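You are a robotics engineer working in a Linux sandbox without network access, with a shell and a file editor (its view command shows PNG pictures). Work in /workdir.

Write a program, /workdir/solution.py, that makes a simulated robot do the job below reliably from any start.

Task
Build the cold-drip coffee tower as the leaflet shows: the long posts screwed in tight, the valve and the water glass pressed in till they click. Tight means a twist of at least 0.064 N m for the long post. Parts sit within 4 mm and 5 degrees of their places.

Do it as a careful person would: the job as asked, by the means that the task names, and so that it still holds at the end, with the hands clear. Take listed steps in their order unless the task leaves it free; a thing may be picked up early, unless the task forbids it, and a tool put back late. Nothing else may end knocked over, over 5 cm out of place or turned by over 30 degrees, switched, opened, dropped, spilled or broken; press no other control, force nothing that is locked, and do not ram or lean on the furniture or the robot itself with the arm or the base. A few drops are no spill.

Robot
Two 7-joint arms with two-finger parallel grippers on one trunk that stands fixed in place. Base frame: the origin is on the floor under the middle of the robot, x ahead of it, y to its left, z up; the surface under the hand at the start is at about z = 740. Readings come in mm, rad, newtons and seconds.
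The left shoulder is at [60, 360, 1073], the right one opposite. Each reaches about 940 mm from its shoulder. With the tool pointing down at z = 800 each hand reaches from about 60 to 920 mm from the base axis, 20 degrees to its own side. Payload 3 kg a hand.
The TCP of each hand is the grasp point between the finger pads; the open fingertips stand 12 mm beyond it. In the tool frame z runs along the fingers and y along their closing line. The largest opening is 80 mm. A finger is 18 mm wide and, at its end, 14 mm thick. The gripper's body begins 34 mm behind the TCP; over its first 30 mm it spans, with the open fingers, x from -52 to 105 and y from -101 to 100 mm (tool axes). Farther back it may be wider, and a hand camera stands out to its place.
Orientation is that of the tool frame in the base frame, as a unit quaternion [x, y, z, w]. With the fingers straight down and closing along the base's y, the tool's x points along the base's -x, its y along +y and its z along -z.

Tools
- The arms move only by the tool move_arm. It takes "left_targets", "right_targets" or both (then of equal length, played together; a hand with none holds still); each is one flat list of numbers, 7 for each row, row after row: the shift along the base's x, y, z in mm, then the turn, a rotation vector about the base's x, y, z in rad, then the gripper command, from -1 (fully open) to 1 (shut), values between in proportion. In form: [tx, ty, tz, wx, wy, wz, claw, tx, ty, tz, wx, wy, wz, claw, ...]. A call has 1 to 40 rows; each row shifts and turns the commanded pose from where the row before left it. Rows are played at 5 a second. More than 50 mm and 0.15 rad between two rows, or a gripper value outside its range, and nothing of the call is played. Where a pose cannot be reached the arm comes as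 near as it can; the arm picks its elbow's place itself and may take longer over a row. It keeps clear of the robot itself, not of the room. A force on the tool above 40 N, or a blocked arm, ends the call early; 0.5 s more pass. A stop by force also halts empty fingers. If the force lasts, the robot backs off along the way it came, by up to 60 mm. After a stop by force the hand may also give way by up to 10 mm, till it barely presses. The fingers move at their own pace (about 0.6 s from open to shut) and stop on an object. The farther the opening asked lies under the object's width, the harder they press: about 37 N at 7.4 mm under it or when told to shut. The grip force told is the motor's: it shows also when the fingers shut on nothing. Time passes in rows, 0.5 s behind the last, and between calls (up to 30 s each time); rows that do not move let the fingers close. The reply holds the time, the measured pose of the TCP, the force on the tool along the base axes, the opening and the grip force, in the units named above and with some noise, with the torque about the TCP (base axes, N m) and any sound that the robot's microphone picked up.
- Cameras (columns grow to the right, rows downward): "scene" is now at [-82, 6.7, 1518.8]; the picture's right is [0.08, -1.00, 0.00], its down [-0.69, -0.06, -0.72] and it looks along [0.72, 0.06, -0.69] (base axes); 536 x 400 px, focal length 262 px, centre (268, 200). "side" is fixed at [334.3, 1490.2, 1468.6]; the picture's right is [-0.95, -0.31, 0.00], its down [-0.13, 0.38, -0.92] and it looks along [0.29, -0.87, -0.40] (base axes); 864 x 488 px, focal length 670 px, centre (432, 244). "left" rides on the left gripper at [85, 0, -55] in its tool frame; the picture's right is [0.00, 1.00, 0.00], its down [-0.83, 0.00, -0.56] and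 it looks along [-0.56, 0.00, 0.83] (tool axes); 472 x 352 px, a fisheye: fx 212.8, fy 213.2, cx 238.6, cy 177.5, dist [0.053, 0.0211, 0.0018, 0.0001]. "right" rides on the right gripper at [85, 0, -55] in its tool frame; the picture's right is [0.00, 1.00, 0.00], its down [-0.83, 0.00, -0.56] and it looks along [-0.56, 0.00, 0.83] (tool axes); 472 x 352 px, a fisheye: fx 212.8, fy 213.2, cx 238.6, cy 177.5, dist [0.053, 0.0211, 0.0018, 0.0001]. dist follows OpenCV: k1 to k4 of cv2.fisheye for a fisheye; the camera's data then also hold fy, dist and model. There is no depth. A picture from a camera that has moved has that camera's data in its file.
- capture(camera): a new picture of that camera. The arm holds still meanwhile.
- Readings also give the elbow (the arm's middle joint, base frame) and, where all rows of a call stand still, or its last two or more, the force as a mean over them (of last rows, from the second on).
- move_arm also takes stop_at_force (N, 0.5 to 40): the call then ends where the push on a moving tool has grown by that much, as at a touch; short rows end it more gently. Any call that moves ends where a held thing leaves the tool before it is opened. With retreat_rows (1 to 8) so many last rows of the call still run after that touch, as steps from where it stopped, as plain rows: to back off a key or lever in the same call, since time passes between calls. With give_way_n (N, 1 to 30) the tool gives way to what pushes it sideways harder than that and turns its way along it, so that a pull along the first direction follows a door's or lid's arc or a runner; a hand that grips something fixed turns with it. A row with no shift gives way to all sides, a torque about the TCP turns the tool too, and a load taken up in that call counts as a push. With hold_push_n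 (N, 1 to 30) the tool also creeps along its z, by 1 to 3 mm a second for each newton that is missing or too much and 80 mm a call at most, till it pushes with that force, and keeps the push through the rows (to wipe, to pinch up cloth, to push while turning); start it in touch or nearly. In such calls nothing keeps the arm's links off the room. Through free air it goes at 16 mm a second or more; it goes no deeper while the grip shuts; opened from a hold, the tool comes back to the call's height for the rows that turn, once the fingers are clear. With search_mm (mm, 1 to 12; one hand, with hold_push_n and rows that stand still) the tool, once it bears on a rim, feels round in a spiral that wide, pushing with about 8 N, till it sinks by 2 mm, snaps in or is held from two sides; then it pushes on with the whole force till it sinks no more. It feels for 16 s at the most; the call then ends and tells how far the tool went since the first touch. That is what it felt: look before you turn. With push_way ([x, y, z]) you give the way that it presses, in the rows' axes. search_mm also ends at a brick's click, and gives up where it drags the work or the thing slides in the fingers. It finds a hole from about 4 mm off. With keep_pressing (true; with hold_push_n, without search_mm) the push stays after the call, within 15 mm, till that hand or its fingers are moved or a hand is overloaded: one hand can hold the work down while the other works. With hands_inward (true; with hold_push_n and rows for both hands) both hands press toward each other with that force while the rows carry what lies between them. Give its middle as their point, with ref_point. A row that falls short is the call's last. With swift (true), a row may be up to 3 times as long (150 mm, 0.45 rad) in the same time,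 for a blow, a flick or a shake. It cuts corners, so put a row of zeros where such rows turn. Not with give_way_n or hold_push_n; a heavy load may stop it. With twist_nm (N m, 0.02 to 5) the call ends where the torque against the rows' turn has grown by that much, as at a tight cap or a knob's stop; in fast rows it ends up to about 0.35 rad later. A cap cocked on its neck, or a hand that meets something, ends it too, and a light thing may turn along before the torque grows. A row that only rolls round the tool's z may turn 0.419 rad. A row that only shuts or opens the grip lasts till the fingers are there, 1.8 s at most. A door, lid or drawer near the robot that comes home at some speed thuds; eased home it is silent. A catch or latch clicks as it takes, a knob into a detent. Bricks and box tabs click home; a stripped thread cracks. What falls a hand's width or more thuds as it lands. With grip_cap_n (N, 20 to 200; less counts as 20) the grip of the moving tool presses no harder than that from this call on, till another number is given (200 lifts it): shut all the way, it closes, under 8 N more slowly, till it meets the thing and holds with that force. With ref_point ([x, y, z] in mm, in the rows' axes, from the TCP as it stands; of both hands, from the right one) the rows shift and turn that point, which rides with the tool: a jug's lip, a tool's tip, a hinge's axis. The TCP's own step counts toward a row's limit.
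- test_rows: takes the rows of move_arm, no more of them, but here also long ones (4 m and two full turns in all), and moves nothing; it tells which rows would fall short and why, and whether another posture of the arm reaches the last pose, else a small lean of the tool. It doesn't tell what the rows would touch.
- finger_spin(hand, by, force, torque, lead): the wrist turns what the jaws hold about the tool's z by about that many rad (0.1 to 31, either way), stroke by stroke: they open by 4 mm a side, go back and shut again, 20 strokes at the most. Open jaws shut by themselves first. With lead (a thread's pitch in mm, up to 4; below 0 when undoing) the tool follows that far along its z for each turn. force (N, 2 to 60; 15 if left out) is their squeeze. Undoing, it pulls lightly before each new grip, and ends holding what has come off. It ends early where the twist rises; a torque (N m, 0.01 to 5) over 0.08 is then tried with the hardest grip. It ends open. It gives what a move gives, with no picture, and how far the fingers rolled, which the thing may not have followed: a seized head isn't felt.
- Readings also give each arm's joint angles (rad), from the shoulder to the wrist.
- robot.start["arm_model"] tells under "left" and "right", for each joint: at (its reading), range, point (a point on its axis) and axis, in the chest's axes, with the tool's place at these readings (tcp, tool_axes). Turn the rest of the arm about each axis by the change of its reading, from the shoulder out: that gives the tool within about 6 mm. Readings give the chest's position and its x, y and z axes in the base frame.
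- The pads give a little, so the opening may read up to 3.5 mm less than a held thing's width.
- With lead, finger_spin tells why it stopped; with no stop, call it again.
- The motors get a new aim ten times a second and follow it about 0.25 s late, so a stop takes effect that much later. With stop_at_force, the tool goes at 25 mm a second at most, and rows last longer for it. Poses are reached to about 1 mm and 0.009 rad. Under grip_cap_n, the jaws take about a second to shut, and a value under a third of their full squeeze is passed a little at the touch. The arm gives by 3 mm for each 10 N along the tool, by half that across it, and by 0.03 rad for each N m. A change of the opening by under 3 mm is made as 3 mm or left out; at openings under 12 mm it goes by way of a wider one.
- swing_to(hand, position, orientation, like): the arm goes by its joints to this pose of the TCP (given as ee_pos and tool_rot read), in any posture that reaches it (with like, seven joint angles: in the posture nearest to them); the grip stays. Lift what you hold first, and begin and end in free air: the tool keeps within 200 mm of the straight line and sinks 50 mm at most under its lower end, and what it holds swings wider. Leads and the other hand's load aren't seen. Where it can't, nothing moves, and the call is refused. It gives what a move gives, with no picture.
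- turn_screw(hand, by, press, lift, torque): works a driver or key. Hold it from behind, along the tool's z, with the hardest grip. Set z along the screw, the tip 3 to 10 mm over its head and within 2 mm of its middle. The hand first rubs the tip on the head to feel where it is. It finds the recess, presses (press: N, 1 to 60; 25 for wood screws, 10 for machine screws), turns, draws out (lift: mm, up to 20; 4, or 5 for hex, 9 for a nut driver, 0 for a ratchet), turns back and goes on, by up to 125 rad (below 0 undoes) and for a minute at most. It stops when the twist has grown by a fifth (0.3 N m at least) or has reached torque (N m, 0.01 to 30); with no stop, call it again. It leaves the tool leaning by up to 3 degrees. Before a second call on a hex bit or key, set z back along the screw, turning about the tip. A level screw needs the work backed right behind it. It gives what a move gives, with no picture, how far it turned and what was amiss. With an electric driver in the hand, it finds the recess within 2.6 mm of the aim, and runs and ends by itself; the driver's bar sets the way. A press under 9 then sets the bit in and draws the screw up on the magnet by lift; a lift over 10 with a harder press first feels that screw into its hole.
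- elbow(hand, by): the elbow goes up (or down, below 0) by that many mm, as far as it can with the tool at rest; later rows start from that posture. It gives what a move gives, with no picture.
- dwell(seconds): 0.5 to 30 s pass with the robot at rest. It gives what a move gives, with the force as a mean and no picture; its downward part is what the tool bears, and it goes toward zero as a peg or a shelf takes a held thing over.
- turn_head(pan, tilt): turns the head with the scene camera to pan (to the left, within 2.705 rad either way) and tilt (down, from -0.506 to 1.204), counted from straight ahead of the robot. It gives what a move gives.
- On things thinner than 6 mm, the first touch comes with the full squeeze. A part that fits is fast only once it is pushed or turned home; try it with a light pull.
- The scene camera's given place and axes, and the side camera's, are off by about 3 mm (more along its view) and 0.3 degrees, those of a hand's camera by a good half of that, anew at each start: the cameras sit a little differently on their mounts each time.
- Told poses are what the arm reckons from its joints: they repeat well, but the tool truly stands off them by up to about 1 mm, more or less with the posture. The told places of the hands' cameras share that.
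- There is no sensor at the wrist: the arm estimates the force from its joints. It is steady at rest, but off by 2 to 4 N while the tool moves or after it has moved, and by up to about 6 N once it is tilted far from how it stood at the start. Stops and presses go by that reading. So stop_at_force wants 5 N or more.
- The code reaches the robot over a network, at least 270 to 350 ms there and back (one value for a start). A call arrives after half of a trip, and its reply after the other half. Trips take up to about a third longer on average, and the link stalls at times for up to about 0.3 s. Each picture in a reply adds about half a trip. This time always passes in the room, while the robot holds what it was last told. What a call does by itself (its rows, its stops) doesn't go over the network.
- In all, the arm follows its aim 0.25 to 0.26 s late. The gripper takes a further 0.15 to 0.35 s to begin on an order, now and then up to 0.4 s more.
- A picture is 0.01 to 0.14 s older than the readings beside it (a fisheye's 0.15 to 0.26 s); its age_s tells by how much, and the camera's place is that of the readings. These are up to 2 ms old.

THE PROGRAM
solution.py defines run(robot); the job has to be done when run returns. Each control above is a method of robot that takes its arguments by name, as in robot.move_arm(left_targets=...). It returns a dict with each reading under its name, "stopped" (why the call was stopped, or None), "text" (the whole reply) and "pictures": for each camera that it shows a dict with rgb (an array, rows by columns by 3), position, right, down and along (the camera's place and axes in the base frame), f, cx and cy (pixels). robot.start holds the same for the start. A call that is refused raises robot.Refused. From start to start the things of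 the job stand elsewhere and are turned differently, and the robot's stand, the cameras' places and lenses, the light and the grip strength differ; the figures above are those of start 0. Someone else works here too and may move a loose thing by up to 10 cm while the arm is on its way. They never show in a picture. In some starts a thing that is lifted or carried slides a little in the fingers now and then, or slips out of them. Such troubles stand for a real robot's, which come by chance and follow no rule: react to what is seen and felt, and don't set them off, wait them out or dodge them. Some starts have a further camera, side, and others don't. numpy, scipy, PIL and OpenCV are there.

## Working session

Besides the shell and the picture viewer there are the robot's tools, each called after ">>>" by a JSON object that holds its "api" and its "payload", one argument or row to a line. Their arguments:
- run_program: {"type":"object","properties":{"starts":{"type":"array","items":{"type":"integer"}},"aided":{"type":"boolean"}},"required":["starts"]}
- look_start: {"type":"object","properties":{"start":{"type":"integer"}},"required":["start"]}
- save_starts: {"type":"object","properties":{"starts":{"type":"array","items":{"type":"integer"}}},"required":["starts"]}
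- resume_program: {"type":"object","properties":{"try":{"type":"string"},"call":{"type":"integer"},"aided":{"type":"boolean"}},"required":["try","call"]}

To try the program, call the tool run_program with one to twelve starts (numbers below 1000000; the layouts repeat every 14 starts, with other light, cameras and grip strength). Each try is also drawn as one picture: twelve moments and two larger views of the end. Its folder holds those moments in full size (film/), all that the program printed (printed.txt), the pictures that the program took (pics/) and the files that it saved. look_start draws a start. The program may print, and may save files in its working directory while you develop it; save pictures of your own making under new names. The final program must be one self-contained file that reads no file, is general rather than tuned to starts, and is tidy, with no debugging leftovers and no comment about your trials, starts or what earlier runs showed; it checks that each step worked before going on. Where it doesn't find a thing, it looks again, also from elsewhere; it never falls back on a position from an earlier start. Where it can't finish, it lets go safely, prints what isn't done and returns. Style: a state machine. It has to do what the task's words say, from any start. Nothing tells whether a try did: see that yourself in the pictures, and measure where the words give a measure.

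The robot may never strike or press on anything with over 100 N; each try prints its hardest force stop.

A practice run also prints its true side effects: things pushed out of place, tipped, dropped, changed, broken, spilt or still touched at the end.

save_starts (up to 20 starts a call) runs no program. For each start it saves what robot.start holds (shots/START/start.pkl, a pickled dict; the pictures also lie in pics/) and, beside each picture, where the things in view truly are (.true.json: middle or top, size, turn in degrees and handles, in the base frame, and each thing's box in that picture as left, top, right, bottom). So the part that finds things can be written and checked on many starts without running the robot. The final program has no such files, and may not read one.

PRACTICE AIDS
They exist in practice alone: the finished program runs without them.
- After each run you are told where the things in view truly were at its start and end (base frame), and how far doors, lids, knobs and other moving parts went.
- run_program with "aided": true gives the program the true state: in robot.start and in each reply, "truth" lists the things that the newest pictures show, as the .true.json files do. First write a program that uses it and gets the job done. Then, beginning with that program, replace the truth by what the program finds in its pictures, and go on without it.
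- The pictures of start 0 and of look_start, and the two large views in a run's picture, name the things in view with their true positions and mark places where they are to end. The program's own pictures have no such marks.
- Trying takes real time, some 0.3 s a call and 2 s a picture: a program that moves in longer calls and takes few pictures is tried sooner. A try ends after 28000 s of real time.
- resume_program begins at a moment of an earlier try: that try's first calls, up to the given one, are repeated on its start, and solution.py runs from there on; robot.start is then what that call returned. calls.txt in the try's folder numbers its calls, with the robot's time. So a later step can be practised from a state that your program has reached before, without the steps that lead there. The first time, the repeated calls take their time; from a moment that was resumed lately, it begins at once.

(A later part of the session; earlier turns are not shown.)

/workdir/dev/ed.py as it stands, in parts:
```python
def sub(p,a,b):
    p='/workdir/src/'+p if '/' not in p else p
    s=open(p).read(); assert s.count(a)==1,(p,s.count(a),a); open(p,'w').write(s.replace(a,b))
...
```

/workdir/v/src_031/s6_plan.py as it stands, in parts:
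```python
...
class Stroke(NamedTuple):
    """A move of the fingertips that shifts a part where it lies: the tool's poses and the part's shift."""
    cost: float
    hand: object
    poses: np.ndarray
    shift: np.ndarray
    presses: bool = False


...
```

```bash
cd /workdir && cat src/s3_vision.py
```

```text
# ------------------------------------------------------------------------------------------------ vision

# Each material's look as a mix of (share, brightness, warmth, greenness, and the spread of these three),
# all as logarithms against the table top's colour.
COLOURS = {
    WOOD: [(0.90, -0.07, 0.73, 0.109, 0.21, 0.09, 0.018), (0.10, 0.22, 0.40, 0.065, 0.17, 0.14, 0.023)],
    BIRCH: [(0.89, 0.11, 0.43, 0.101, 0.18, 0.07, 0.018), (0.11, -0.34, 0.49, 0.099, 0.34, 0.08, 0.018)],
    WALNUT: [(0.50, -0.73, 0.74, 0.009, 0.16, 0.11, 0.020), (0.34, -0.98, 0.95, 0.041, 0.19, 0.09, 0.026),
             (0.16, -0.28, 0.39, 0.001, 0.23, 0.14, 0.030)],
    BRASS: [(0.52, -0.93, 1.73, 0.387, 0.19, 0.13, 0.046), (0.30, -0.71, 1.37, 0.301, 0.27, 0.13, 0.050),
            (0.18, -0.31, 1.00, 0.240, 0.34, 0.17, 0.049)],
    GLASS: [(0.60, -0.09, 0.13, 0.098, 0.19, 0.08, 0.022), (0.40, -0.24, 0.23, 0.092, 0.17, 0.09, 0.021)],
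    STEEL: [(0.62, -0.24, 0.24, 0.055, 0.23, 0.09, 0.018), (0.38, 0.31, 0.07, 0.043, 0.26, 0.09, 0.018)],
    WHITE: [(1.00, 0.27, 0.18, 0.060, 0.21, 0.09, 0.018)],
    BLACK: [(0.65, -1.41, 0.18, 0.015, 0.41, 0.13, 0.028), (0.35, -1.89, 0.33, -0.016, 0.26, 0.19, 0.046)],
    FLOOR: [(0.76, -0.15, 0.56, 0.047, 0.26, 0.11, 0.018), (0.24, -1.12, 0.15, 0.048, 0.46, 0.56, 0.055)],
    CLOTH: [(0.64, -0.46, 0.51, -0.088, 0.47, 0.14, 0.056), (0.36, -0.98, 1.05, -0.335, 0.44, 0.24, 0.118)],
    GROUNDS: [(1.00, -1.70, 0.51, -0.056, 0.20, 0.09, 0.033)],
    HOLE: [(0.64, -2.18, 0.51, -0.078, 0.20, 0.24, 0.057), (0.36, -1.58, 1.06, 0.036, 0.21, 0.16, 0.071)],
    INK: [(1.00, -0.60, -0.10, 0.030, 0.30, 0.20, 0.040)],
    MIRROR: [(0.50, -0.24, 0.24, 0.055, 0.23, 0.09, 0.018), (0.50, -0.30, 0.50, 0.080, 0.25, 0.10, 0.020)],
}
FAR = 1e4


def told_pose(picture):
    return frame(picture['position'], spin(rotvec(np.c_[picture['right'], picture['down'], picture['along']])))


class Eye:
    """One hand's camera: its lens, its colour balance, its told place on the tool and the correction of that."""

    def __init__(self, picture, tool):
        self.mount = inv(tool) @ told_pose(picture)
        self.focal, self.centre = np.array([picture['f'], picture['fy']]), np.array([picture['cx'], picture['cy']])
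        self.dist, self.size = np.array(picture['dist']), np.array(picture['rgb'].shape[1::-1])
        self.fix, self.table_colour, self.hands = np.eye(4), np.array([0.66, 0.46, 0.27]), {}
        self.shape = tuple(self.size[::-1] // 2)
        xy = (grid(np.arange(self.shape[0]), np.arange(self.shape[1]))[:, ::-1] * 2 + 0.5 - self.centre) / self.focal
        angles = np.linspace(0, 1.6, 200)
        angle = np.interp(norm(xy, axis=1), self.bend(angles), angles)
        self.rays = np.c_[unit(xy) * np.sin(angle)[:, None], np.cos(angle)]
        self.rim = angle > 1.06

    def bend(self, angle):
        k, a = self.dist, angle * angle
        return angle * (1 + a * (k[0] + a * (k[1] + a * (k[2] + a * k[3]))))

    def project(self, P):
        """Pixels and distances of points given in the camera's frame."""
        aside = np.maximum(np.hypot(P[..., 0], P[..., 1]), 1e-9)
        scale = self.bend(np.arctan2(aside, P[..., 2])) / aside
        return self.centre + self.focal * P[..., :2] * scale[..., None], np.hypot(aside, P[..., 2])

    def hand_depth(self, gap):
        """Distance to the own hand along each ray; nought outside the lens's circle."""
        gap = round(gap)
        if gap not in self.hands:
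            T = self.mount @ self.fix
            rays, depth = self.rays @ T[:3, :3].T + 1e-9, np.where(self.rim, 0, FAR)
            for block in hand_blocks(gap):
                a, b = (block.low - 2.5 - T[:3, 3]) / rays, (block.high + 2.5 - T[:3, 3]) / rays
                enter, leave = np.minimum(a, b).max(1), np.maximum(a, b).min(1)
                depth = np.where((enter < leave) & (enter > 0), np.minimum(depth, enter), depth)
            self.hands[gap] = depth
        return self.hands[gap]


class View:
    """A picture of a hand's camera. `held` is what the hand carried at the time."""

    def __init__(self, picture, eye, gap):
        self.eye, self.gap, self.rgb, self.traced, self.held = eye, gap, picture['rgb'], {}, []
        self.told = told_pose(picture)
        self.tool = self.told @ inv(eye.mount)

    @property
    def T(self):
        return self.told @ self.eye.fix

    @cached_property
    def tone(self):
        """Brightness, warmth and greenness of each pixel."""
        r, g, b = np.log(self.rgb / (255 * self.eye.table_colour) * [1.3, 1, 0.6] + 0.08).transpose(2, 0, 1)
        return np.stack([(r + g + b) / 3, r - b, g - (r + b) / 2], -1).astype(np.float32)

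    @cached_property
    def materials(self):
        """For each material, how far each pixel looks like it rather than like anything else (0 to 255)."""
        tone = cv2.GaussianBlur(self.tone, (0, 0), 0.7).transpose(2, 0, 1).copy()
        like = np.zeros((len(COLOURS),) + tone.shape[1:], np.float32)
        for material, mix in COLOURS.items():
            for share, *numbers in mix:
                off = sum(((tone[k] - numbers[k]) / numbers[k + 3]) ** 2 for k in range(3))
                like[material] += share / math.prod(numbers[3:]) * (1 + off / 8) ** -5.5
        usual = like.mean(0) + 0.15 * (like[WOOD] + like[BIRCH] + like[FLOOR]) + 0.01
        return (255 * like / (like + usual) + 0.5).astype(np.uint8)

    def project(self, P):
        T = self.T
        return self.eye.project((P - T[:3, 3]) @ T[:3, :3])

    def pixel(self, uv, stride=1):
        """Row and column indices for these pixels."""
        col, row = (np.clip(uv[..., k] + 0.5, 0, self.eye.size[k] - 1).astype(int) // stride for k in range(2))
        return row, col

    def trace(self, thing):
        """The rays that meet the thing's round pieces, at what distance and on what material."""
        local, known = inv(thing.T) @ self.T, self.traced.get(thing.name)
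        if known is None or np.abs(known[0] - local).max() > 1 or np.abs(known[0] - local)[:, :3].max() > 0.02:
            model, start = thing.model, local[:3, 3]
            rays, towards = self.eye.rays @ local[:3, :3].T, model.middle - start
            along = rays @ towards
            half = model.radius ** 2 - towards @ towards + along ** 2
            live = np.flatnonzero((half > 0) & (along > -model.radius))
            reached, end = np.maximum(along - np.sqrt(np.abs(half)), 5), along + np.sqrt(np.abs(half))
            met = np.zeros(len(rays), bool)
            for _ in range(40 if model.rounds else 0):
                gap = model.distance(start + rays[live] * reached[live, None], model.rounds)
                reached[live] += np.maximum(gap, 0.6)
                met[live[gap < 0.4]] = True
                live = live[(gap >= 0.4) & (reached[live] < end[live])]
            material = model.material(start + rays[met] * reached[met, None])
            known = self.traced[thing.name] = local, np.flatnonzero(met), reached[met], material
        return known[1:]

    def cover(self, things):
        """Half-size pictures of the distance to the hand or the nearest of these things, and of what it is made."""
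        depth = self.eye.hand_depth(self.gap).copy()
        family = np.zeros(len(depth), np.uint8)
        for thing in things + self.held:
            rays, distance, material = self.trace(thing)
            nearer = distance < depth[rays]
            depth[rays[nearer]], family[rays[nearer]] = distance[nearer], FAMILY[material[nearer]]
        depth = depth.reshape(self.eye.shape).astype(np.float32)
        depth[[0, -1]] = depth[:, [0, -1]] = 0
        return cv2.erode(depth, np.ones((3, 3))), cv2.dilate(family.reshape(self.eye.shape), np.ones((3, 3)))

    def sight(self, P, cover, material=None):
        """Pixels of these points, and whether each is in sight and not in front of more of that material."""
        uv, distance = self.project(P)
        cell = self.pixel(uv, 2)
        seen = cover[0][cell] > distance - 4
        if material is not None:
            seen &= (cover[0][cell] == FAR) | (cover[1][cell] != FAMILY[material])
        return uv, seen

    def match(self, P, material, cover):
        """For sets of points (..., n, 3) whose first half should show a material and whose second half should not:
        each half's agreement, and the share of it that tells, as (2, ..., 2)."""
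        uv, seen = self.sight(P, cover, material)
        agree = (self.materials[(material,) + self.pixel(uv)] / 127.5 - 1) * seen
        halves = seen.shape[:-1] + (2, -1)
        return np.array([agree.reshape(halves).mean(-1) * [1, -1], seen.reshape(halves).mean(-1)])

    def measure(self, thing, reach, cover):
        """Seeks the thing's edges within `reach` pixels. Gives for each its point, its outward way, how far out
        it was found (mm), pixels per mm, how clear it was (0 to 1) and its material."""
        T = thing.T
        eye = (inv(T) @ self.T)[:3, 3]
        step = max(3 * norm(eye - thing.model.middle) / self.eye.focal[0], 1.5)
        P, tangent, out, material = thing.model.edges(eye, step)
        P, tangent, out = place(T, P), tangent @ T[:3, :3].T, out @ T[:3, :3].T
        uv, seen = self.sight(P, cover)
        P, tangent, out, material, uv = P[seen], tangent[seen], out[seen], material[seen], uv[seen]
        if not len(P):
            return np.zeros((0, 10))
        along = unit(self.project(P + 0.3 * tangent)[0] - uv)
        across = along[:, ::-1] * [1, -1]
        scale = ((self.project(P + 0.3 * out)[0] - uv) * across).sum(1) / 0.3
        across, scale = across * np.sign(scale)[:, None], np.abs(scale)
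        ticks = np.arange(-2 * reach - 6, 2 * reach + 7) / 2
        lines = uv[:, None] + ticks[:, None] * across[:, None]
        tone = sum(cv2.remap(self.tone, (lines + side * along[:, None]).astype(np.float32), None, cv2.INTER_CUBIC)
                   for side in (-0.7, 0.7)) / 2
        tone = tone * [1, 1, 1.5] * np.exp(0.5 * tone[..., :1])
        slope = norm(tone[:, 6:-4] + tone[:, 7:-3] - tone[:, 4:-6] - tone[:, 3:-7], axis=-1) / 2
        inside = self.materials[(material[:, None],) + self.pixel(lines)] / 255
        drop = (inside[:, :-12] + inside[:, 2:-10] - inside[:, 10:-2] - inside[:, 12:]) / 2
        drawn = material == INK
        slope[drawn], drop[drawn] = np.maximum((tone[:, :-10] + tone[:, 10:] - 2 * tone[:, 5:-5])[drawn] @ [1, 1, 0], 0), 0.5
        peak = (slope[:, 1:-1] >= slope[:, :-2]) & (slope[:, 1:-1] > slope[:, 2:])
        clear = peak * slope[:, 1:-1] / (slope[:, 1:-1] + 0.12) * np.clip(0.3 + drop, 0.05, 1)
        best = (clear * np.exp(-(ticks[6:-6] / reach) ** 2)).argmax(1)
        rows = np.arange(len(P))
        a, b, c = (slope[rows, best + k] for k in range(3))
        offset = ticks[6 + best] + np.clip((a - c) / np.minimum(a - 2 * b + c, -1e-6), -1, 1) / 4
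        return np.c_[P, out, offset / scale, scale, clear[rows, best], material]


def twist(step, about):
    """The rigid motion for a shift (first three) and a turn about a point (last three)."""
    R = spin(step[3:])
    return frame(about + step[:3] - R @ about, R)


def edge_terms(edges, about, reach):
    """Linear terms of a rigid motion about a point, the misfits and the weights, for measured edges."""
    P, out, offset, scale, clear = edges[:, :3], edges[:, 3:6], *edges[:, 6:9].T
    weight = clear * scale ** 2 / (1 + (offset * scale / (0.25 * reach)) ** 2) ** 2
    return np.c_[out, np.cross(P - about, out)], offset, weight


def fit(thing, views, others, spread, reaches=(6, 4, 3, 2, 2), along=()):
    """Moves a thing, and `along` with it, onto their edges in the views. `spread` is how far it may be off: along
    and about its own axes. Its outline may also seem a little swollen or shrunk. Gives the thing at its new pose
    and the share of the edges that were found there."""
    group, motion, moved = [thing, *along], np.eye(4), np.zeros(7)
    sights = [(member, view, view.cover(others + [t for t in group if t is not member])) for member in group for view in views]
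    prior, basis = np.diag(0.6 / np.square([*spread, 0.15])), np.kron(np.eye(2), thing.T[:3, :3])
    for reach in reaches:
        edges = np.concatenate([view.measure(member.at(motion @ member.T), reach, cover) for member, view, cover in sights])
        edges[:, 6] -= moved[6] * (edges[:, 9] != INK)
        for _ in range(3):
            middle = place(motion, [thing.middle])[0]
            J, offset, weight = edge_terms(edges, middle, reach)
            J = np.c_[J @ basis, edges[:, 9] != INK]
            step = np.linalg.solve(J.T * weight @ J + prior, J.T @ (weight * offset) - prior @ moved)
            moved += step
            edges[:, 6] -= J @ step
            motion = twist(basis @ step[:6], middle) @ motion
    found = np.minimum(edges[:, 8] / 0.35, 1) * np.exp(-edges[:, 6] ** 2 / (1.5 / edges[:, 7] ** 2 + 0.3))
    weight = (np.bincount(edges[:, 9].astype(int)) + 10.0)[edges[:, 9].astype(int)] ** -0.5
    return thing.at(motion @ thing.T), found @ weight / (weight.sum() + 1)


def rate(model, middles, ups, views, covers):
    """How well a round model with these middles and axes matches the views' colours (1 at best)."""
    total = np.zeros((2, len(middles), 2))
    for view, cover in zip(views, covers):
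        back = view.T[:3, 3] - middles
        slant = np.round(np.degrees(angle_between(back, ups)) / 10).astype(int) * 10
        kinds, which = np.unique(slant, return_inverse=True)
        P, material = (np.array(rows)[which] for rows in zip(*map(model.template, kinds)))
        nearness = (250 / np.maximum(norm(back, axis=1, keepdims=True), 150)) ** 2
        total += nearness * view.match(place(frame(middles, axes(ups, back)), P), material, cover)
    return total[0] / (total[1] + 0.2) @ [0.6, 0.4]


def best_views(point, views, things, count):
    """The nearest views that have this point in sight, and their covers."""
    around = point + 25 * np.r_[np.eye(3), -np.eye(3)[:2]]
    views = [view for view in views if view.sight(around, view.cover([]))[1].mean() > 0.5]
    views = sorted(views, key=lambda view: norm(view.T[:3, 3] - point))[:count]
    return views, [view.cover(things) for view in views]


def share_of(material, points, views, things, blur=5):
    """How far the views show this material at these points, where no known thing accounts for it."""
    total, sight = np.zeros(len(points)), np.zeros(len(points))
    for view in views:
        uv, seen = view.sight(points, view.cover(things), material)
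        weight = seen * (300 / np.maximum(norm(points - view.T[:3, 3], axis=1), 200)) ** 2
        total += weight * cv2.blur(view.materials[material] / 255, (blur, blur))[view.pixel(uv)]
        sight += weight
    return total / (sight + 0.4)


def peaks(points, score, count, apart):
    spots, score = [], score.copy()
    while len(spots) < count and score.max() > 0.15:
        spots.append(points[score.argmax()])
        score[norm((points - spots[-1])[:, :2], axis=1) < apart] = 0
    return spots


def foot(model, ups):
    """How far a round model reaches below its middle when its axis points these ways."""
    r, z = model.pieces[0][0].a.T
    return (r * np.hypot(ups[:, :1], ups[:, 1:2]) - (z - model.middle[2]) * ups[:, 2:]).max(1)


def climb(model, middles, ups, views, covers, flat):
    """Improves guesses at a round model's middle and axis by the views' colours. Gives the best unlike poses.
    `flat` keeps the guesses' height and axis."""
    rng, freedom = np.random.default_rng(0), np.array([[[1, 1, 0]], [[0, 0, 0]]]) if flat else 1
    for noise, count in ((5, 12), (4, 9), (3, 7), (2, 5), (1.2, 4), (0, 3)):
        middles[:, 2] = np.maximum(middles[:, 2], TABLE_Z - 1 + foot(model, ups))
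        score, kept = rate(model, middles, ups, views, covers), []
        least = score.max() - 0.12 - 0.05 * noise
        while len(kept) < count and score.max() > least:
            kept.append(score.argmax())
            score[(ups @ ups[kept[-1]] > 0.88) & (norm(middles - middles[kept[-1]], axis=1) < 0.5 * model.radius)] = -9
        again = np.repeat(kept, 30 if noise else 1)
        shake = rng.normal(size=(2, len(again), 3)) * noise * freedom * (np.arange(len(again)) % 30 > 0)[:, None]
        middles, ups = middles[again] + shake[0], unit(ups[again] + shake[1] * 1.5 / model.radius)
    return frame(middles - ups * model.middle[2], axes(ups))


def guesses(model, spot, height=None):
    """Middles and axes for a round model that stands or lies near a spot, or stands at a known height there."""
    rng, large = np.random.default_rng(0), model.radius > 75
    if height is not None:
        shifts = grid(span(-56, 56, 8), span(-56, 56, 8), [TABLE_Z + height + model.middle[2] - spot[2]])
        return spot + shifts, np.tile(Z, (len(shifts), 1))
    ups = unit(rng.normal(size=(400 if large else 1000, 3)))
    ups[:300 if large else 120], ups[-40:] = Z, -Z
    ups[:, 2] = np.abs(ups[:, 2]) if large else ups[:, 2]
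    middles = spot + model.radius * (0.25 * rng.normal(size=ups.shape) + 0.3 * ups * rng.normal(size=(len(ups), 1)))
    if spot[2] < TABLE_Z + 100:
        middles[:, 2] = TABLE_Z + foot(model, ups) + rng.choice([0, 0, 5, 10, 10, 22, 22 if large else 2, 34], len(ups))
    return middles, ups


def turn_to_holes(thing, views, covers):
    """Turns a disc about its axis till its holes and sockets lie where the views show them."""
    if len(thing.model.pieces) == 1:
        return thing
    marks = np.array([at + [0, 0, solid.a[:, 1].max()] for solid, at in thing.model.pieces[1:]])
    poses = thing.T @ frame(R=turn(Z, np.radians(np.arange(0, 120, 2))))
    score = np.zeros(len(poses))
    for view, cover in zip(views, covers):
        uv, seen = view.sight(place(poses, marks), cover)
        look = np.stack([-cv2.blur(view.tone[..., 0], (3, 3)), cv2.blur(view.materials[BRASS] / 127.5, (9, 9))])
        look = look[((np.arange(len(marks)) >= 3).astype(int),) + view.pixel(uv)]
        if seen.any():
            score += ((look - np.median(look[seen])) * seen).sum(1)
    return thing.at(poses[score.argmax()])


LOOSE, FLAT = (8, 8, 8, 0.2, 0.2, 0.1), (6, 6, 0.01, 1e-4, 1e-4, 0.1)
SURE, CERTAIN = 0.4, 0.6


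def quality(thing, found, views, covers):
    """How sure it is that the thing is there: by its colours and by its edges."""
    return (rate(thing.model, thing.middle[None], thing.axis[None], views, covers)[0] + found) / 2


def right_way_round(thing, views, others, margin):
    """A post end for end, if that suits the views better by a margin. Otherwise the thing as it is."""
    if thing.model not in POST_SEATS:
        return thing
    shoulders = thing.model.pieces[0][0].a[3:5, 1]
    ways = thing, thing.at(thing.T @ frame(shoulders.sum() * Z, turn(X, np.pi)))
    (_, found), (other, better) = (fit(way, views, others, (1, 1, 1, 0.01, 0.01, 0.01)) for way in ways)
    return other if better > found + margin else thing


def topple(thing, views, covers, others):
    """Tries a thing in all the ways in which it can rest round its middle, since the colours of mirrors and glass
    may mislead. Gives the best, and how sure that is."""
    turns = [turn(Z, yaw) @ turn(Y, math.radians(slant)) for slant in set(RESTS.get(thing.model, {0: 0}).values())
             for yaw in np.arange(16 if slant else 1) * np.pi / 8]
    fitted = [fit(thing.at(frame(thing.middle - R @ thing.model.middle, R)), views, others, LOOSE) for R in turns]
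    return max([(t, quality(t, found, views, covers)) for t, found in fitted], key=itemgetter(1))


def polish(thing, sureness, views, covers, others, tries):
    """Shakes a doubtful pose and fits it anew, to get it out of a false fit. Gives the best, and how sure that is."""
    rng = np.random.default_rng(0)
    for attempt in range(tries):
        if sureness > CERTAIN:
            break
        shake = twist(rng.normal(size=6) * np.repeat([2.5, 0.06 * (1 + attempt % 4)], 3), thing.middle)
        rival, found = fit(thing.at(shake @ thing.T), views, others, LOOSE, (4, 3, 2, 2))
        thing, sureness = max((thing, sureness), (rival, quality(rival, found, views, covers)), key=itemgetter(1))
    return thing, sureness


def best_pose(thing, middles, ups, views, others, flat=False):
    """The thing in the pose that suits the views best, starting from these guesses, and how sure that is."""
    near, covers = best_views(middles.mean(0), views, others, 6)
    poses = climb(thing.model, middles, ups, near, covers, flat) if near else []
    fitted = [fit(turn_to_holes(thing.at(T), near, covers), near, others, FLAT if flat else LOOSE) for T in poses]
    thing, sureness = max([(t, quality(t, found, near, covers)) for t, found in fitted] + [(thing, 0)], key=itemgetter(1))
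    if not flat and SURE - 0.17 < sureness < SURE + 0.08:
        thing, sureness = max((thing, sureness), topple(thing, near, covers, others), key=itemgetter(1))
    if flat or sureness < SURE - 0.05:
        return thing, sureness
    return polish(right_way_round(thing, near, others, 0), sureness, near, covers, others, 4 + 24 // len(near))


def slips(held, gap, downs):
    """Poses in the tool's frame that a held thing may have come to between the fingers, and the kind of each: swung
    or levered, slid, slid and swung, slid and levered, or (-1) not between the pads. The first is the pose it had."""
    count, rng = 2400, np.random.default_rng(0)
    slides, blends, swings, tilts = rng.uniform([-12, 0, 0, -0.3], [36, 1, 1, 0.3], (count, 4)).T * (np.arange(count) > 0)
    down, kind = unit((np.c_[blends, 1 - blends] @ downs) * [1, 0, 1]), np.arange(count) % 4
    swings *= np.clip(angle_about(Y, held.middle[None], down), -1, 1)
    poses = frame((slides * (kind > 0))[:, None] * down, turn(Y, np.choose(kind, [swings + tilts, 0, swings, tilts]))) @ held.T
    pads = [grid(span(*PAD[:, 0], 3), [side * gap / 2], span(*PAD[:, 1], 2.5)) for side in (-1, 1)]
    pinched = np.abs(np.mean([held.model.distance(place(inv(poses), pad)).min(1) for pad in pads], 0) + 0.8) < 1.8
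    return poses, np.where(pinched, kind, -1)


def fit_held(thing, view, others, downs):
    """Finds a held thing anew, also where it has turned, slid or swung between the fingers. `downs` are the ways,
    in the tool's frame, in which its weight pulled at the last look and pulls now."""
    model, covers, spread = thing.model, [view.cover(others)], np.array([0.7, 0.5, 0.7, 0.005, 0.012, 0.01])

    def unlike(a, b):
        return norm(place(a - b, [model.middle])[..., 0, :], axis=-1) + 30 * norm((a - b)[..., :3, 2], axis=-1)

    stayed, found = fit(thing, [view], others, spread)
    if len(model.pieces) > 1:
        turned = fit(turn_to_holes(stayed, [view], covers), [view], others, spread)
        stayed, found = max((stayed, found), turned, key=itemgetter(1))
    poses, kinds = slips(thing.at(inv(view.tool) @ thing.T), view.gap, downs)
    options = [(stayed if found > 0.3 else thing, max(found + 0.09, 0.45) if kinds[0] == 0 else 0)]
    if options[0][1] < 0.8:
        poses, best = view.tool @ poses, 0
        score = rate(model, place(poses, [model.middle])[:, 0], poses[:, :3, 2], [view], covers)
        for kind in (0, 1, 0, 1, 2, 3) * 3:
            kinds[unlike(poses, poses[best]) < 3.5] = -1
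            if kind in kinds:
                best = np.where(kinds == kind, score, -9).argmax()
                slipped, share = fit(thing.at(poses[best]), [view], others, 1.5 * spread)
                options.append((slipped, share - 0.12 * (unlike(slipped.T, thing.T) < 7.5)))
    note('  held', found, [(round(float(q), 2), round(float(norm(t.middle - thing.middle)))) for t, q in sorted(options[1:], key=itemgetter(1))[-2:]]) if max(q for _, q in options) > options[0][1] or found < 0.45 else None  # DEBUG
    return max(options, key=itemgetter(1))[0]


def slide(model, start, scatter, views, others):
    """Shifts and turns a block on the table, about `scatter` from a start, to where its top matches the views."""
    block, rng, covers = model.pieces[0][0], np.random.default_rng(0), [view.cover(others) for view in views]
    rim = block.edges(None, (block.high - block.low).sum() / 80)
    best, spread = start, np.array(scatter, float)
    for _ in range(7):
        band = np.clip(spread[0] / 2, 6, 50)
        points = np.concatenate([rim[:, :3] + rim[:, 6:9] * band * k for k in (-1.5, -0.5, 0.5, 1.5)])
        steps = rng.normal(size=(200, 3)) * spread * (np.arange(200) > 0)[:, None]
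        poses = frame(best[:3, 3] + np.c_[steps[:, :2], np.zeros(200)], turn(Z, steps[:, 2]) @ best[:3, :3])
        P = place(poses, points)
        total = sum(view.match(P, np.array(block.material), cover) for view, cover in zip(views, covers))
        score = (total[0] / (total[1] + 0.5)).mean(-1)
        best, spread = poses[score.argmax()], spread * 0.55
    return best, score.max()


def balance(views):
    """Takes the table top's colour, in the views of one camera, as that camera's measure for all colours."""
    colours = []
    for view in views:
        x, y, _ = view.tool[:3, 3]
        uv, seen = view.sight(grid(span(x - 150, x + 250, 8), span(y - 300, y + 300, 8), [TABLE_Z]), view.cover([]))
        colours.append(view.rgb[view.pixel(uv[seen])] + 1.0)
    colours = np.concatenate(colours)
    colours = colours[colours[:, 1] > np.percentile(colours[:, 1], 35)]
    warmth = colours[:, 0] / colours[:, 2]
    views[0].eye.table_colour = np.median(colours[warmth > np.percentile(warmth, 60)], 0) / 255


def calibrate(views, things, others):
    """Fits the place of one camera on its hand, together with things that lie flat at known heights."""
    eye, things, size = views[0].eye, list(things), 6 + 3 * len(things)
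    prior, moved = np.diag(0.6 / np.square([2, 2, 2] + [0.004] * 3 + [8, 8, 0.1] * len(things))), np.zeros(size)
    for reach in (7, 5, 4, 3, 2, 2):
        normal, right = prior.copy(), -prior @ moved
        for view in views:
            for k, thing in enumerate(things):
                if norm(thing.middle - view.T[:3, 3]) < 450:
                    edges = view.measure(thing, reach, view.cover([t for t in others if t.name != thing.name]))
                    own, offset, weight = edge_terms(edges, thing.middle, reach)
                    J = np.zeros((len(edges), size))
                    J[:, :6] = -edge_terms(edges, view.T[:3, 3], reach)[0] @ np.kron(np.eye(2), view.T[:3, :3])
                    J[:, 6 + 3 * k:9 + 3 * k] = own[:, [0, 1, 5]]
                    normal, right = normal + 0.1 * J.T * weight @ J, right + 0.1 * J.T @ (weight * offset)
        step = np.linalg.solve(normal, right)
        moved += step
        eye.fix = eye.fix @ twist(step[:6], np.zeros(3))
        things = [thing.at(twist(np.array([x, y, 0, 0, 0, yaw]), thing.middle) @ thing.T)
                  for thing, (x, y, yaw) in zip(things, step[6:].reshape(-1, 3))]
    eye.hands.clear()
```

```bash
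cd /workdir && cat src/s4_world.py src/s5_arm.py
```

```text
# ------------------------------------------------------------------------------------------------- world

PARTS = {'base': BASE, 'flask': FLASK, **dict.fromkeys(LONG_POSTS, LONG_POST), 'cup shelf': CUP_SHELF,
         'grounds cup': CUP, 'drip screen': SCREEN, **dict.fromkeys(SHORT_POSTS, SHORT_POST), 'top shelf': TOP_SHELF,
         'valve': VALVE, 'water glass': WATER_GLASS, 'lid': LID}
DISCS = ['base', 'cup shelf', 'top shelf']
LOOSE_PARTS = ['flask', 'grounds cup', 'drip screen', 'valve', 'water glass', 'lid']
GLASSWARE = ['flask', 'grounds cup', 'water glass']
TELLTALES = {BASE: [WALNUT], CUP_SHELF: [WALNUT], TOP_SHELF: [WALNUT], LID: [WALNUT], FLASK: [GLASS],
             CUP: [GLASS, GROUNDS], WATER_GLASS: [GLASS], SCREEN: [STEEL], VALVE: [BLACK], LONG_POST: [BRASS],
             SHORT_POST: [BRASS]}


def level(T, height):
    return frame((T[0, 3], T[1, 3], height), axes(Z, T[:3, 0]))


def clash(a, b):
    """Whether two things claim much the same room."""
    if norm(a.middle - b.middle) > a.model.radius + b.model.radius:
        return False
    a, b = sorted((a, b), key=lambda thing: thing.model.radius)
    gaps = b.distance(place(a.T, a.model.surface(6)))
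    least = a.model.radius * (0.9 if a.name in GLASSWARE and b.name in GLASSWARE else 0.55)
    crowded = a.model.radius > 0.6 * b.model.radius and norm(a.middle - b.middle) < least
    return crowded or np.mean(gaps < -2) > 0.1 or gaps.min() < -8


def borne(thing, things):
    """Whether a thing is about as low as the table top or touches one of these, and so is not in mid-air."""
    balls = part_balls(thing.model, thing.T)
    return balls[:, 2].min() < TABLE_Z + 30 or clearance(balls, things) < 6


class World:
    """Where things are, where those in doubt were last thought to be, and which parts sit in the tower."""

    def __init__(self):
        self.things, self.doubted, self.table, self.built = {}, {}, None, []

    def __getitem__(self, name):
        return self.things[name]

    def put(self, thing):
        self.things[thing.name] = thing
        self.doubted.pop(thing.name, None)

    def doubt(self, name):
        if name in self.things:
            self.doubted[name] = self.things.pop(name)

    def others(self, *names):
        return [thing for name, thing in self.things.items() if name not in names]

    def seat(self, name):
        return Thing(name, PARTS[name], self['base'].T @ STEPS[name].seat)

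    def later(self, name):
        """The other things as they will be when this part's turn has come."""
        before = list(STEPS)[:list(STEPS).index(name)]
        return self.others(name, *before) + [self.seat(part) for part in before]

    def set_base(self, T):
        self.put(self['base'].at(level(T, TABLE_Z)))
        for name in self.built:
            self.put(self.seat(name))

    def refit_tower(self, views):
        """Fits the tower anew, as one body. Gives the base's pose just as these views show it. Where a shelf in
        the hand hides the tower, its turn is left as it is."""
        others, start, rng, best = self.others('base', *self.built), self['base'], np.random.default_rng(0), (None, -1)
        turns = not any(thing.name in DISCS for view in views for thing in view.held)
        for scatter in (0, 1, 1, 1, 2, 2, 2):
            shake = twist(rng.normal(size=6) * [5, 5, 0, 0, 0, 0.08 * turns] * scatter, start.middle)
            base, *parts = (self[name].at(shake @ self[name].T) for name in ['base'] + self.built)
            reaches = (18, 13, 9, 6, 4, 3, 2, 2) if scatter else (9, 6, 4, 3, 2, 2)
            base, found = fit(base, views, others, (4, 4, 1.5, 0.005, 0.005, 0.04 if turns else 0.001), reaches, parts)
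            best = max(best, (base, found - 0.04 * bool(scatter)), key=itemgetter(1))
            if best[1] > 0.48:
                break
        base, found = best
        note('tower', found, scatter, base.T[:3, 3] - start.T[:3, 3], np.degrees(rotvec(base.T[:3, :3] @ start.T[:3, :3].T)), against_truth(base))  # DEBUG
        if found < 0.3:
            return start.T
        self.set_base(base.T)
        return base.T

    def true_seat(self, name, views):
        """A part's seat just as these views show it: by the tower, and then by the parts that take it."""
        base, step = self.refit_tower(views), STEPS[name]
        tower = {part: self[part].at(base @ inv(self['base'].T) @ self[part].T) for part in ['base'] + self.built}
        drawn, seen = [], []
        for support in step.supports:
            others = [tower.get(thing.name, thing) for thing in self.others(support)]
            thing, _ = fit(tower[support], views, others, (0.6, 0.6, 0.01, 1e-4, 1e-4, 0.008), (3, 2, 2))
            marks = circle_of_three(0) if support in DISCS else [np.zeros(3)]
            drawn.append(place(tower[support].T, marks))
            seen.append(place(thing.T, marks))
        drawn, seen = np.concatenate(drawn), np.concatenate(seen)
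        spokes = drawn - drawn.mean(0)
        yaw = np.cross(spokes, seen - drawn)[:, 2].sum() / ((spokes ** 2).sum() + 1)
        note('supports', (seen - drawn).mean(0), np.degrees(yaw)) if norm((seen - drawn).mean(0)) > 0.3 else None  # DEBUG
        return twist(np.r_[(seen - drawn).mean(0), yaw * Z], drawn.mean(0)) @ base @ step.seat

    def sits(self, name, views):
        """Whether the views show a part in its seat, rather than above it or beside it."""
        seat, others = Thing(name, PARTS[name], self.true_seat(name, views)), self.others(name)
        near, covers = best_views(seat.middle, views, others, 6)
        options = [(seat, 0)]
        for height in np.arange(0, STEPS[name].depth + 3, 4) if near else ():
            thing, found = fit(seat.at(frame(height * Z) @ seat.T), near, others, (1, 1, 1, 0.02, 0.02, 0.02), (4, 3, 2, 2))
            options.append((thing, quality(thing, found, near, covers) + 0.1 * (height == 0)))
        thing, sureness = max(options, key=itemgetter(1))
        note('sits', np.array([s for _, s in options[1:]]), thing.middle - seat.middle, np.degrees(angle_between(thing.axis, Z)))  # DEBUG
        self.put(seat)
        return sureness > SURE and norm(thing.middle - seat.middle) < 3.5 and angle_between(thing.axis, Z) < 0.08

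    def follow(self, name, views, margin):
        """Finds a loose part anew at its known place, or near there if that suits the views better by a margin.
        Gives how sure that is."""
        (thing, sureness), others = self.refit(self[name], views, (1.5, 1.5, 1.5, 0.03, 0.03, 0.03)), self.others(name)
        near, covers = best_views(thing.middle, views, others, 6)
        note('follow', sureness, thing.middle - self[name].middle, np.degrees(angle_between(thing.axis, self[name].axis)))  # DEBUG
        if near and sureness < CERTAIN - margin:
            rival, better = max(polish(thing, sureness, near, covers, others, 20),
                                best_pose(thing, *guesses(thing.model, thing.middle), views, others), key=itemgetter(1))
            note('  rival', better, rival.middle - thing.middle, np.degrees(angle_between(thing.axis, rival.axis)))  # DEBUG
            if better > sureness + margin:
                thing, sureness = rival, better
        note('  followed', against_truth(thing)) if against_truth(thing) else None  # DEBUG
        if sureness > SURE:
            self.put(thing)
            if thing.axis[2] > 0.999:
                self.put(thing.at(frame(thing.middle, axes(Z, thing.T[:3, 0])) @ frame(-thing.model.middle)))
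                self.put(self.refit(self[name], views, (1, 1, 1, 1e-4, 1e-4, 0.03))[0])
        return sureness

    def find(self, names, views, heights=None, least=SURE):
        """Searches the table for parts that may be taken for each other, perhaps standing at known heights.
        Gives the names of those not found."""
        for name in names:
            self.things.pop(name, None)
        points = grid(span(480, 1050, 8), span(-650, 750, 8), TABLE_Z + np.array([8, 20, 32, 46, 60]))
        for shelf in set(DISCS) & set(self.built):
            points = np.r_[points, self[shelf].middle + grid(span(-72, 72, 8), span(-72, 72, 8), span(10, 100, 15))]
        known, size, spots = self.others(), PARTS[names[0]].radius, {}
        for material in {material for name in names for material in TELLTALES[PARTS[name]]}:
            spots[material] = peaks(points, share_of(material, points, views, known, 61 if size > 75 else 5), 10, 1.3 * size)
        options = {name: [(None, 0)] for name in names}
        for name in self.doubted.keys() & names:
            thing, sureness = self.refit(self.doubted[name], views)
            options[name] += [(thing, sureness + 0.04)] * int(sureness > least - 0.08)
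        for batch, enough in ((slice(0), CERTAIN + 0.05), (slice(len(names) + 1), SURE + 0.12), (slice(len(names) + 1, None), 0)):
            for name, height in zip(names, heights or [None] * len(names)):
                for spot in (spot for material in TELLTALES[PARTS[name]] for spot in spots[material][batch]):
                    starts = guesses(PARTS[name], spot, height)
                    thing, sureness = best_pose(Thing(name, PARTS[name]), *starts, views, known, height is not None)
                    if sureness > least and borne(thing, known) and not any(clash(thing, other) for other in known):
                        options[name].append((thing, sureness))
            for choice in sorted(product(*options.values()), key=lambda choice: -sum(sureness for _, sureness in choice)):
                things = [thing for thing, _ in choice if thing]
                if not any(clash(a, b) for a, b in combinations(things, 2)):
                    break
            if min(sureness for _, sureness in choice) > enough:
                break
        for thing in things:
            self.put(thing)
        self.debug = getattr(self, 'debug', []) + [[[(round(float(q), 2), t.name, t.middle.round().astype(int).tolist()) for t, q in sorted(o[1:], key=lambda c: -c[1])[:3]]] for o in options.values()]  # DEBUG
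        return [name for name in names if name not in self.things]

    def refit(self, thing, views, spread=LOOSE):
        """Fits a thing anew. Gives it at its new pose, and how sure that is."""
        others = self.others(thing.name)
        near, covers = best_views(thing.middle, views, others, 6)
        if not near:
            return thing, 0
        thing, found = fit(thing, near, others, spread)
        return thing, quality(thing, found, near, covers) if thing.name in PARTS else found

    def find_fixtures(self, views):
        """Places the boards under their shelves, calibrates the cameras by them, and finds table and leaflet."""
        for name, model, shelf in (('post board', POST_BOARD, 'cup shelf'), ('glass board', GLASS_BOARD, 'top shelf')):
            seat = frame(SHELF_SEATS[PARTS[shelf]])
            near, covers = best_views(self[shelf].middle, views, self.others(), 6)
            starts = frame(self[shelf].T[:3, 3], turn(Z, np.radians([0, 90, 180, 270]))) @ inv(seat)
            pose, _ = max((slide(model, T, (12, 12, 0.25), near, self.others()) for T in starts), key=itemgetter(1))
            self.put(self.refit(Thing(name, model, pose), views, FLAT)[0])
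            for kind, seats in POST_SEATS.items() if model is POST_BOARD else ():
                for post_name, at in zip([n for n in PARTS if PARTS[n] is kind], seats):
                    self.put(Thing(post_name, kind, self[name].T @ frame(at)))
        flat = DISCS + ['post board', 'glass board']
        for eye in {view.eye for view in views}:
            calibrate([view for view in views if view.eye is eye], [self[name] for name in flat], self.others())
        for name in flat:
            self.put(self.refit(self[name], views, FLAT)[0])
        x, y, _ = self['base'].middle
        table, _ = slide(TABLE, frame((x - 170, y, TABLE_Z)), (60, 80, 0.03), views, self.others())
        starts = frame(table[:3, 3] + grid([430], [-300, 0, 300], [0]), table[:3, :3] @ LEAFLET_LEAN)
        leaflet, _ = max((slide(LEAFLET, T, (60, 90, 0.12), views, self.others()) for T in starts), key=itemgetter(1))
        self.table = Thing('table', TABLE, table)
        self.put(Thing('leaflet', LEAFLET, leaflet))

    def understand(self, views):
        """Finds everything in views of the whole table. Gives the names of the parts that are missing."""
        self.things = {}
        if self.find(DISCS, views, [SHELF_SEATS.get(PARTS[name], 0 * Z)[2] for name in DISCS]):
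            return [name for name in PARTS if name not in self.things]
        self.find_fixtures(views)
        self.doubted['grounds cup'], astray = Thing('grounds cup', CUP, self['glass board'].T @ frame(CUP_SEAT)), []
        for name in LONG_POSTS + SHORT_POSTS:
            thing, sureness = self.refit(self[name], views, (3, 3, 0.5, 0.03, 0.03, 0.01))
            self.put(thing)
            if sureness < SURE:
                astray.append(name)
        groups = [GLASSWARE, ['valve'], ['drip screen'], ['lid']] + [[name] for name in astray]
        return [name for group in groups for name in self.find(group, views)]


# --------------------------------------------------------------------------------------------------- arms

# Balls round the forearm, which bulges inward: the share of the way from wrist to elbow, how far aside, the radius.
FOREARM = np.array([(0, -15, 62), (0, 40, 62), (0, 80, 57), (0.12, 80, 60), (0.25, 75, 58), (0.38, 65, 58), (0.5, 40, 65),
                    *[(share, 0, 70) for share in (0.2, 0.4, 0.6, 0.8, 1)]])


def two_turns(a, b, u, v, sign):
    """The angles about a and b that take u to v; nan where there are none."""
    c, n = a @ b, np.cross(a, b)
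    x, y = (c * (u @ b) - v @ a) / (c * c - 1), (c * (v @ a) - u @ b) / (c * c - 1)
    rest = ((u * u).sum(-1) - x * x - y * y - 2 * x * y * c) / (n @ n)
    between = x[:, None] * a + y[:, None] * b + (sign * np.sqrt(np.where(rest < 0, np.nan, rest)))[:, None] * n
    return angle_about(a, between, v), angle_about(b, u, between)


class Arm:
    """Kinematics of one arm: a ball shoulder, an elbow, a two-axis wrist and the tool's roll."""

    def __init__(self, model, chest):
        self.at, (self.low, self.high) = np.array(model['at']), np.array(model['range']).T
        self.point, self.axis = place(chest, model['point']), unit(model['axis']) @ chest[:3, :3].T
        self.tool = chest @ frame(model['tcp'], spin(rotvec(np.array(model['tool_axes']).T)))
        self.shoulder, self.elbow, self.wrist = self.point[[0, 3, 4]]
        self.sense, self.outward = np.sign(self.axis[6] @ self.tool[:3, 2]), np.sign(self.shoulder[1])
        self.bulge = self.outward * np.sign(np.cross(self.wrist - self.tool[:3, 3], self.tool[:3, 2]) @ self.axis[5])
        self.rolls = span(self.low[6] + 0.1, self.high[6] - 0.1, 0.15)

    def forward(self, q):
        """The tool's pose, the elbow and the wrist for joint angles (..., 7)."""
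        change, R, shift, points = np.asarray(q) - self.at, np.eye(3), np.zeros(3), []
        for i in range(7):
            points.append(mul(R, self.point[i]) + shift)
            R = R @ turn(self.axis[i], change[..., i])
            shift = points[-1] - mul(R, self.point[i])
        return frame(shift, R) @ self.tool, points[3], points[4]

    def inverse(self, T):
        """All postures for the tool poses (n, 4, 4): the index of the pose and the joint angles of each."""
        axis, T = self.axis, T @ inv(self.tool)
        R6 = T[:, None, :3, :3] @ turn(axis[6], self.at[6] - self.rolls)
        reach = self.shoulder - place(T, self.point[6:]) - mul(R6, self.wrist - self.point[6])
        fore, upper = self.wrist - self.elbow, self.shoulder - self.elbow
        cos = (fore @ fore + upper @ upper - (reach ** 2).sum(-1)) / (2 * norm(fore) * norm(upper))
        pose, roll = (np.repeat(index, 2) for index in np.nonzero(np.abs(cos) < 1))
        R6, bend, sign = R6[pose, roll], angle_about(axis[3], fore, upper), np.resize([1, -1], len(pose))
        d4 = bend - np.sign(bend) * np.arccos(cos[pose, roll])
        R4 = turn(axis[3], d4)
        d5, d6 = two_turns(axis[4], axis[5], mul(R6.swapaxes(1, 2), reach[pose, roll]), upper @ R4 - fore, sign)
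        keep = np.repeat(np.flatnonzero(np.isfinite(d5)), 2)
        R3 = (R6 @ (R4 @ turn(axis[4], d5) @ turn(axis[5], d6)).swapaxes(1, 2))[keep]
        d1, d2 = two_turns(axis[0], axis[1], np.tile(axis[2], (len(keep), 1)), R3 @ axis[2], np.resize([1, -1], len(keep)))
        d3 = angle_about(axis[2], axis[1], mul((turn(axis[0], d1) @ turn(axis[1], d2)).swapaxes(1, 2), R3 @ axis[1]))
        q = np.c_[d1, d2, d3, d4[keep], d5[keep], d6[keep], self.rolls[roll[keep]] - self.at[6]] + self.at
        middle = (self.low + self.high) / 2
        q = (q - middle + np.pi) % (2 * np.pi) - np.pi + middle
        within = ((q > self.low + 0.08) & (q < self.high - 0.08)).all(1)
        return pose[keep][within], q[within]

    def strain(self, q):
        """How awkward postures are: near the joints' ends, stretched out, or with the elbow swung aside."""
        room = np.minimum(q - self.low, self.high - q)
        return (6 * (np.maximum(0.5 - room, 0) ** 2).sum(-1) + 8 * np.maximum(1.0 - q[..., 3], 0) ** 2
                + q ** 2 @ [0.1, 0, 0.3, 0, 0.1, 0, 0] + np.maximum(np.abs(q[..., 1]) - 1.2, 0) * 3)

    def postures(self, T, like=None):
        """The easiest posture for each tool pose and its cost, which is infinite for poses out of reach."""
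        if len(T) > 1000:
            return tuple(map(np.concatenate, zip(*(self.postures(half, like) for half in np.array_split(T, 2)))))
        pose, q = self.inverse(T)
        cost = self.strain(q) + (0 if like is None else np.abs(q - like).sum(1))
        order = np.argsort(-cost)
        best, costs = np.tile(self.at, (len(T), 1)), np.full(len(T), np.inf)
        best[pose[order]], costs[pose[order]] = q[order], cost[order]
        return best, costs

    def balls(self, q):
        """Balls round the wrist and the forearm, for joint angles (n, 7)."""
        T, elbow, wrist = self.forward(q)
        hinge = self.bulge * unit(np.cross(T[:, :3, 2], wrist - T[:, :3, 3]))
        share, aside, radius = FOREARM.T[..., None]
        centres = wrist[:, None] + share * (elbow - wrist)[:, None] + aside * hinge[:, None]
        return np.concatenate([centres, np.broadcast_to(radius, centres.shape[:2] + (1,))], -1)


def packed(block, radius, margin):
    """Balls (centre, radius) that fill a block, and points along the two long edges of its far face."""
    low, high = block.low, block.high
    inner = grid(*[span(a + radius, max(b - radius, a + radius), 1.3 * radius) for a, b in zip(low, high)])
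    edge = grid([low[0], high[0]], span(low[1], high[1], max(1.3 * radius, 15)), [high[2]])
    return np.r_[np.c_[inner, np.full(len(inner), radius + margin)], np.c_[edge, np.full(len(edge), margin)]]


@cache
def hand_balls(gap):
    """Balls round the hand, in the tool's frame. Those of the bulky parts include a margin."""
    sizes = [(21, 4), (16, 4)] + [(4.5, 0)] * 2 + [(4.5, 0.5)] * 2 + [(9, 1)] * 2
    camera = [(95, 0, -65, 28), (72, 0, -80, 20), (45, 0, -88, 20)]
    flange = [(0, 0, z, 54) for z in (-150, -190, -225)]
    flange += [(60 * math.cos(a), 60 * math.sin(a), -135, 32) for a in np.arange(8) * np.pi / 4]
    return np.concatenate([packed(block, *size) for block, size in zip(hand_blocks(gap), sizes)] + [camera, flange])


def part_balls(model, T=np.eye(4)):
    points = place(T, model.surface(max(model.radius / 6, 7)))
    return np.c_[points, np.zeros(len(points))]


def clearance(balls, things, most=30):
    """The least distance of each set of balls (..., n, 4) from the table and these things, up to `most`."""
    flat = balls.reshape(-1, 4)
    lowest = flat[:, 2] - flat[:, 3]
    gaps = np.minimum(lowest - TABLE_Z, most)
    low = np.arange(len(flat))
    for thing in sorted(things, key=lambda thing: -thing.top):
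        low = near = low[lowest[low] < thing.top + most]
        for k in (1, 0):
            near = near[np.abs(flat[near, k] - thing.middle[k]) < thing.model.radius + flat[near, 3] + most]
        if len(near):
            gaps[near] = np.minimum(gaps[near], thing.distance(flat[near, :3]) - flat[near, 3])
    return gaps.reshape(balls.shape[:-1]).min(-1)


def room_at(poses, balls, things, most=30):
    """The clearance of one set of balls (n, 4) in each of these poses."""
    batches = np.array_split(poses, len(poses) * len(balls) // 200000 + 1)
    radii = np.c_[np.zeros((len(balls), 3)), balls[:, 3]]
    return np.concatenate([clearance(place(T, balls[:, :3]) @ np.eye(3, 4) + radii, things, most) for T in batches])


def joint_line(a, b, step):
    return a + span(0, 1, step / max(np.abs(b - a) @ [1, 1, 0.6, 0.6, 0.4, 0.4, 0.2], 1e-6))[:, None] * (b - a)


def find_way(arm, start, goal, balls, things, toll):
    """Postures that lead from one posture to another clear of the things, or None. It is the cheapest way by
    stations round the two ends, where `toll` gives an extra cost for the tool's places."""
    def room(q):
        return np.minimum(room_at(arm.forward(q)[0], balls, things), clearance(arm.balls(q), things))

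    def stations(q):
        T = arm.forward(q)[0]
        near = grid([-30, 0, 30], [-30, 0, 30], [20, 50, 90])
        far = grid([-70, 0, 120, 240], [-150, 0, 150], [-240, -160, -80, 0, 40, 90, 160, 260])
        shifts = np.r_[near, far] @ axes(Z, arm.shoulder - T[:3, 3]).T
        found, cost = arm.postures(frame(T[:3, 3] + shifts, T[:3, :3]), q)
        found = np.r_[[q], found[cost < np.inf]]
        return np.r_[[q], found[1:][room(found)[1:] > 25]]

    @cache
    def free(a, b, least):
        """Whether the way between two stations keeps a distance; at a cramped end it has to gain it steadily."""
        q = joint_line(nodes[a], nodes[b], 0.02)
        gain = 0.02 * np.arange(len(q)) * 2.5 * least
        needed = np.minimum(least, np.minimum(rooms[a] + gain, rooms[b] + gain[::-1]) - 2)
        return all((room(q[first::4]) > needed[first::4]).all() for first in range(min(4, len(q))))

    @cache
    def rough_room(a):
        """The room at a few points of the legs from one station to all others."""
        return np.min([room(nodes[a] + share * (nodes - nodes[a])) for share in (0.15, 0.38, 0.62, 0.85)], 0)

    nodes = np.r_[stations(start), stations(goal)[::-1]]
    rooms, places, turns = room(nodes), arm.forward(nodes)[0][:, :3, 3], np.abs(nodes[:, None] - nodes)
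    legs = places - places[:, None]
    tolls = np.mean([toll(places[:, None] + share * legs) for share in (0.1, 0.3, 0.5, 0.7, 0.9)], 0)
    for least in (22, 12):
        cost = (np.maximum(norm(legs, axis=-1), 300 * turns.max(-1)) + 30 * turns.sum(-1) + 25) * (1 + tolls)
        for _ in range(500):
            total, before = dijkstra(cost, indices=0, return_predecessors=True)
            if total[-1] == np.inf:
                break
            way = [len(nodes) - 1]
            while way[0]:
                way.insert(0, before[way[0]])
            blocked = [(a, b) for a, b in pairwise(way) if not free(a, b, least)]
            if not blocked:
                return nodes[way]
            for a, b in blocked:
                cost[a, b] = np.inf
                for end in (a, b):
                    tight = rough_room(end) < np.minimum(least, np.minimum(rooms, rooms[end]) - 2)
                    cost[end, tight] = cost[tight, end] = np.inf
    return None
```

```bash
cd /workdir && ./py - <<'EOF'
from ed import *
sub('/workdir/src/s6_plan.py','''    """A move of the fingertips that shifts a part where it lies: the tool's poses and the part's shift."""''','''    """A move of the fingertips that shifts a part where it lies: the tool's poses, the part's shift, and whether
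    the fingertips first feel their way down till they press on it."""''')
EOF
./mk.sh; awk 'length>130 && !/# DEBUG$/ {print FILENAME": "FNR": "length}' src/*.py
```

```text
2358 solution.py
src/s6_plan.py: 7: 132
src/s6_plan.py: 138: 131
```

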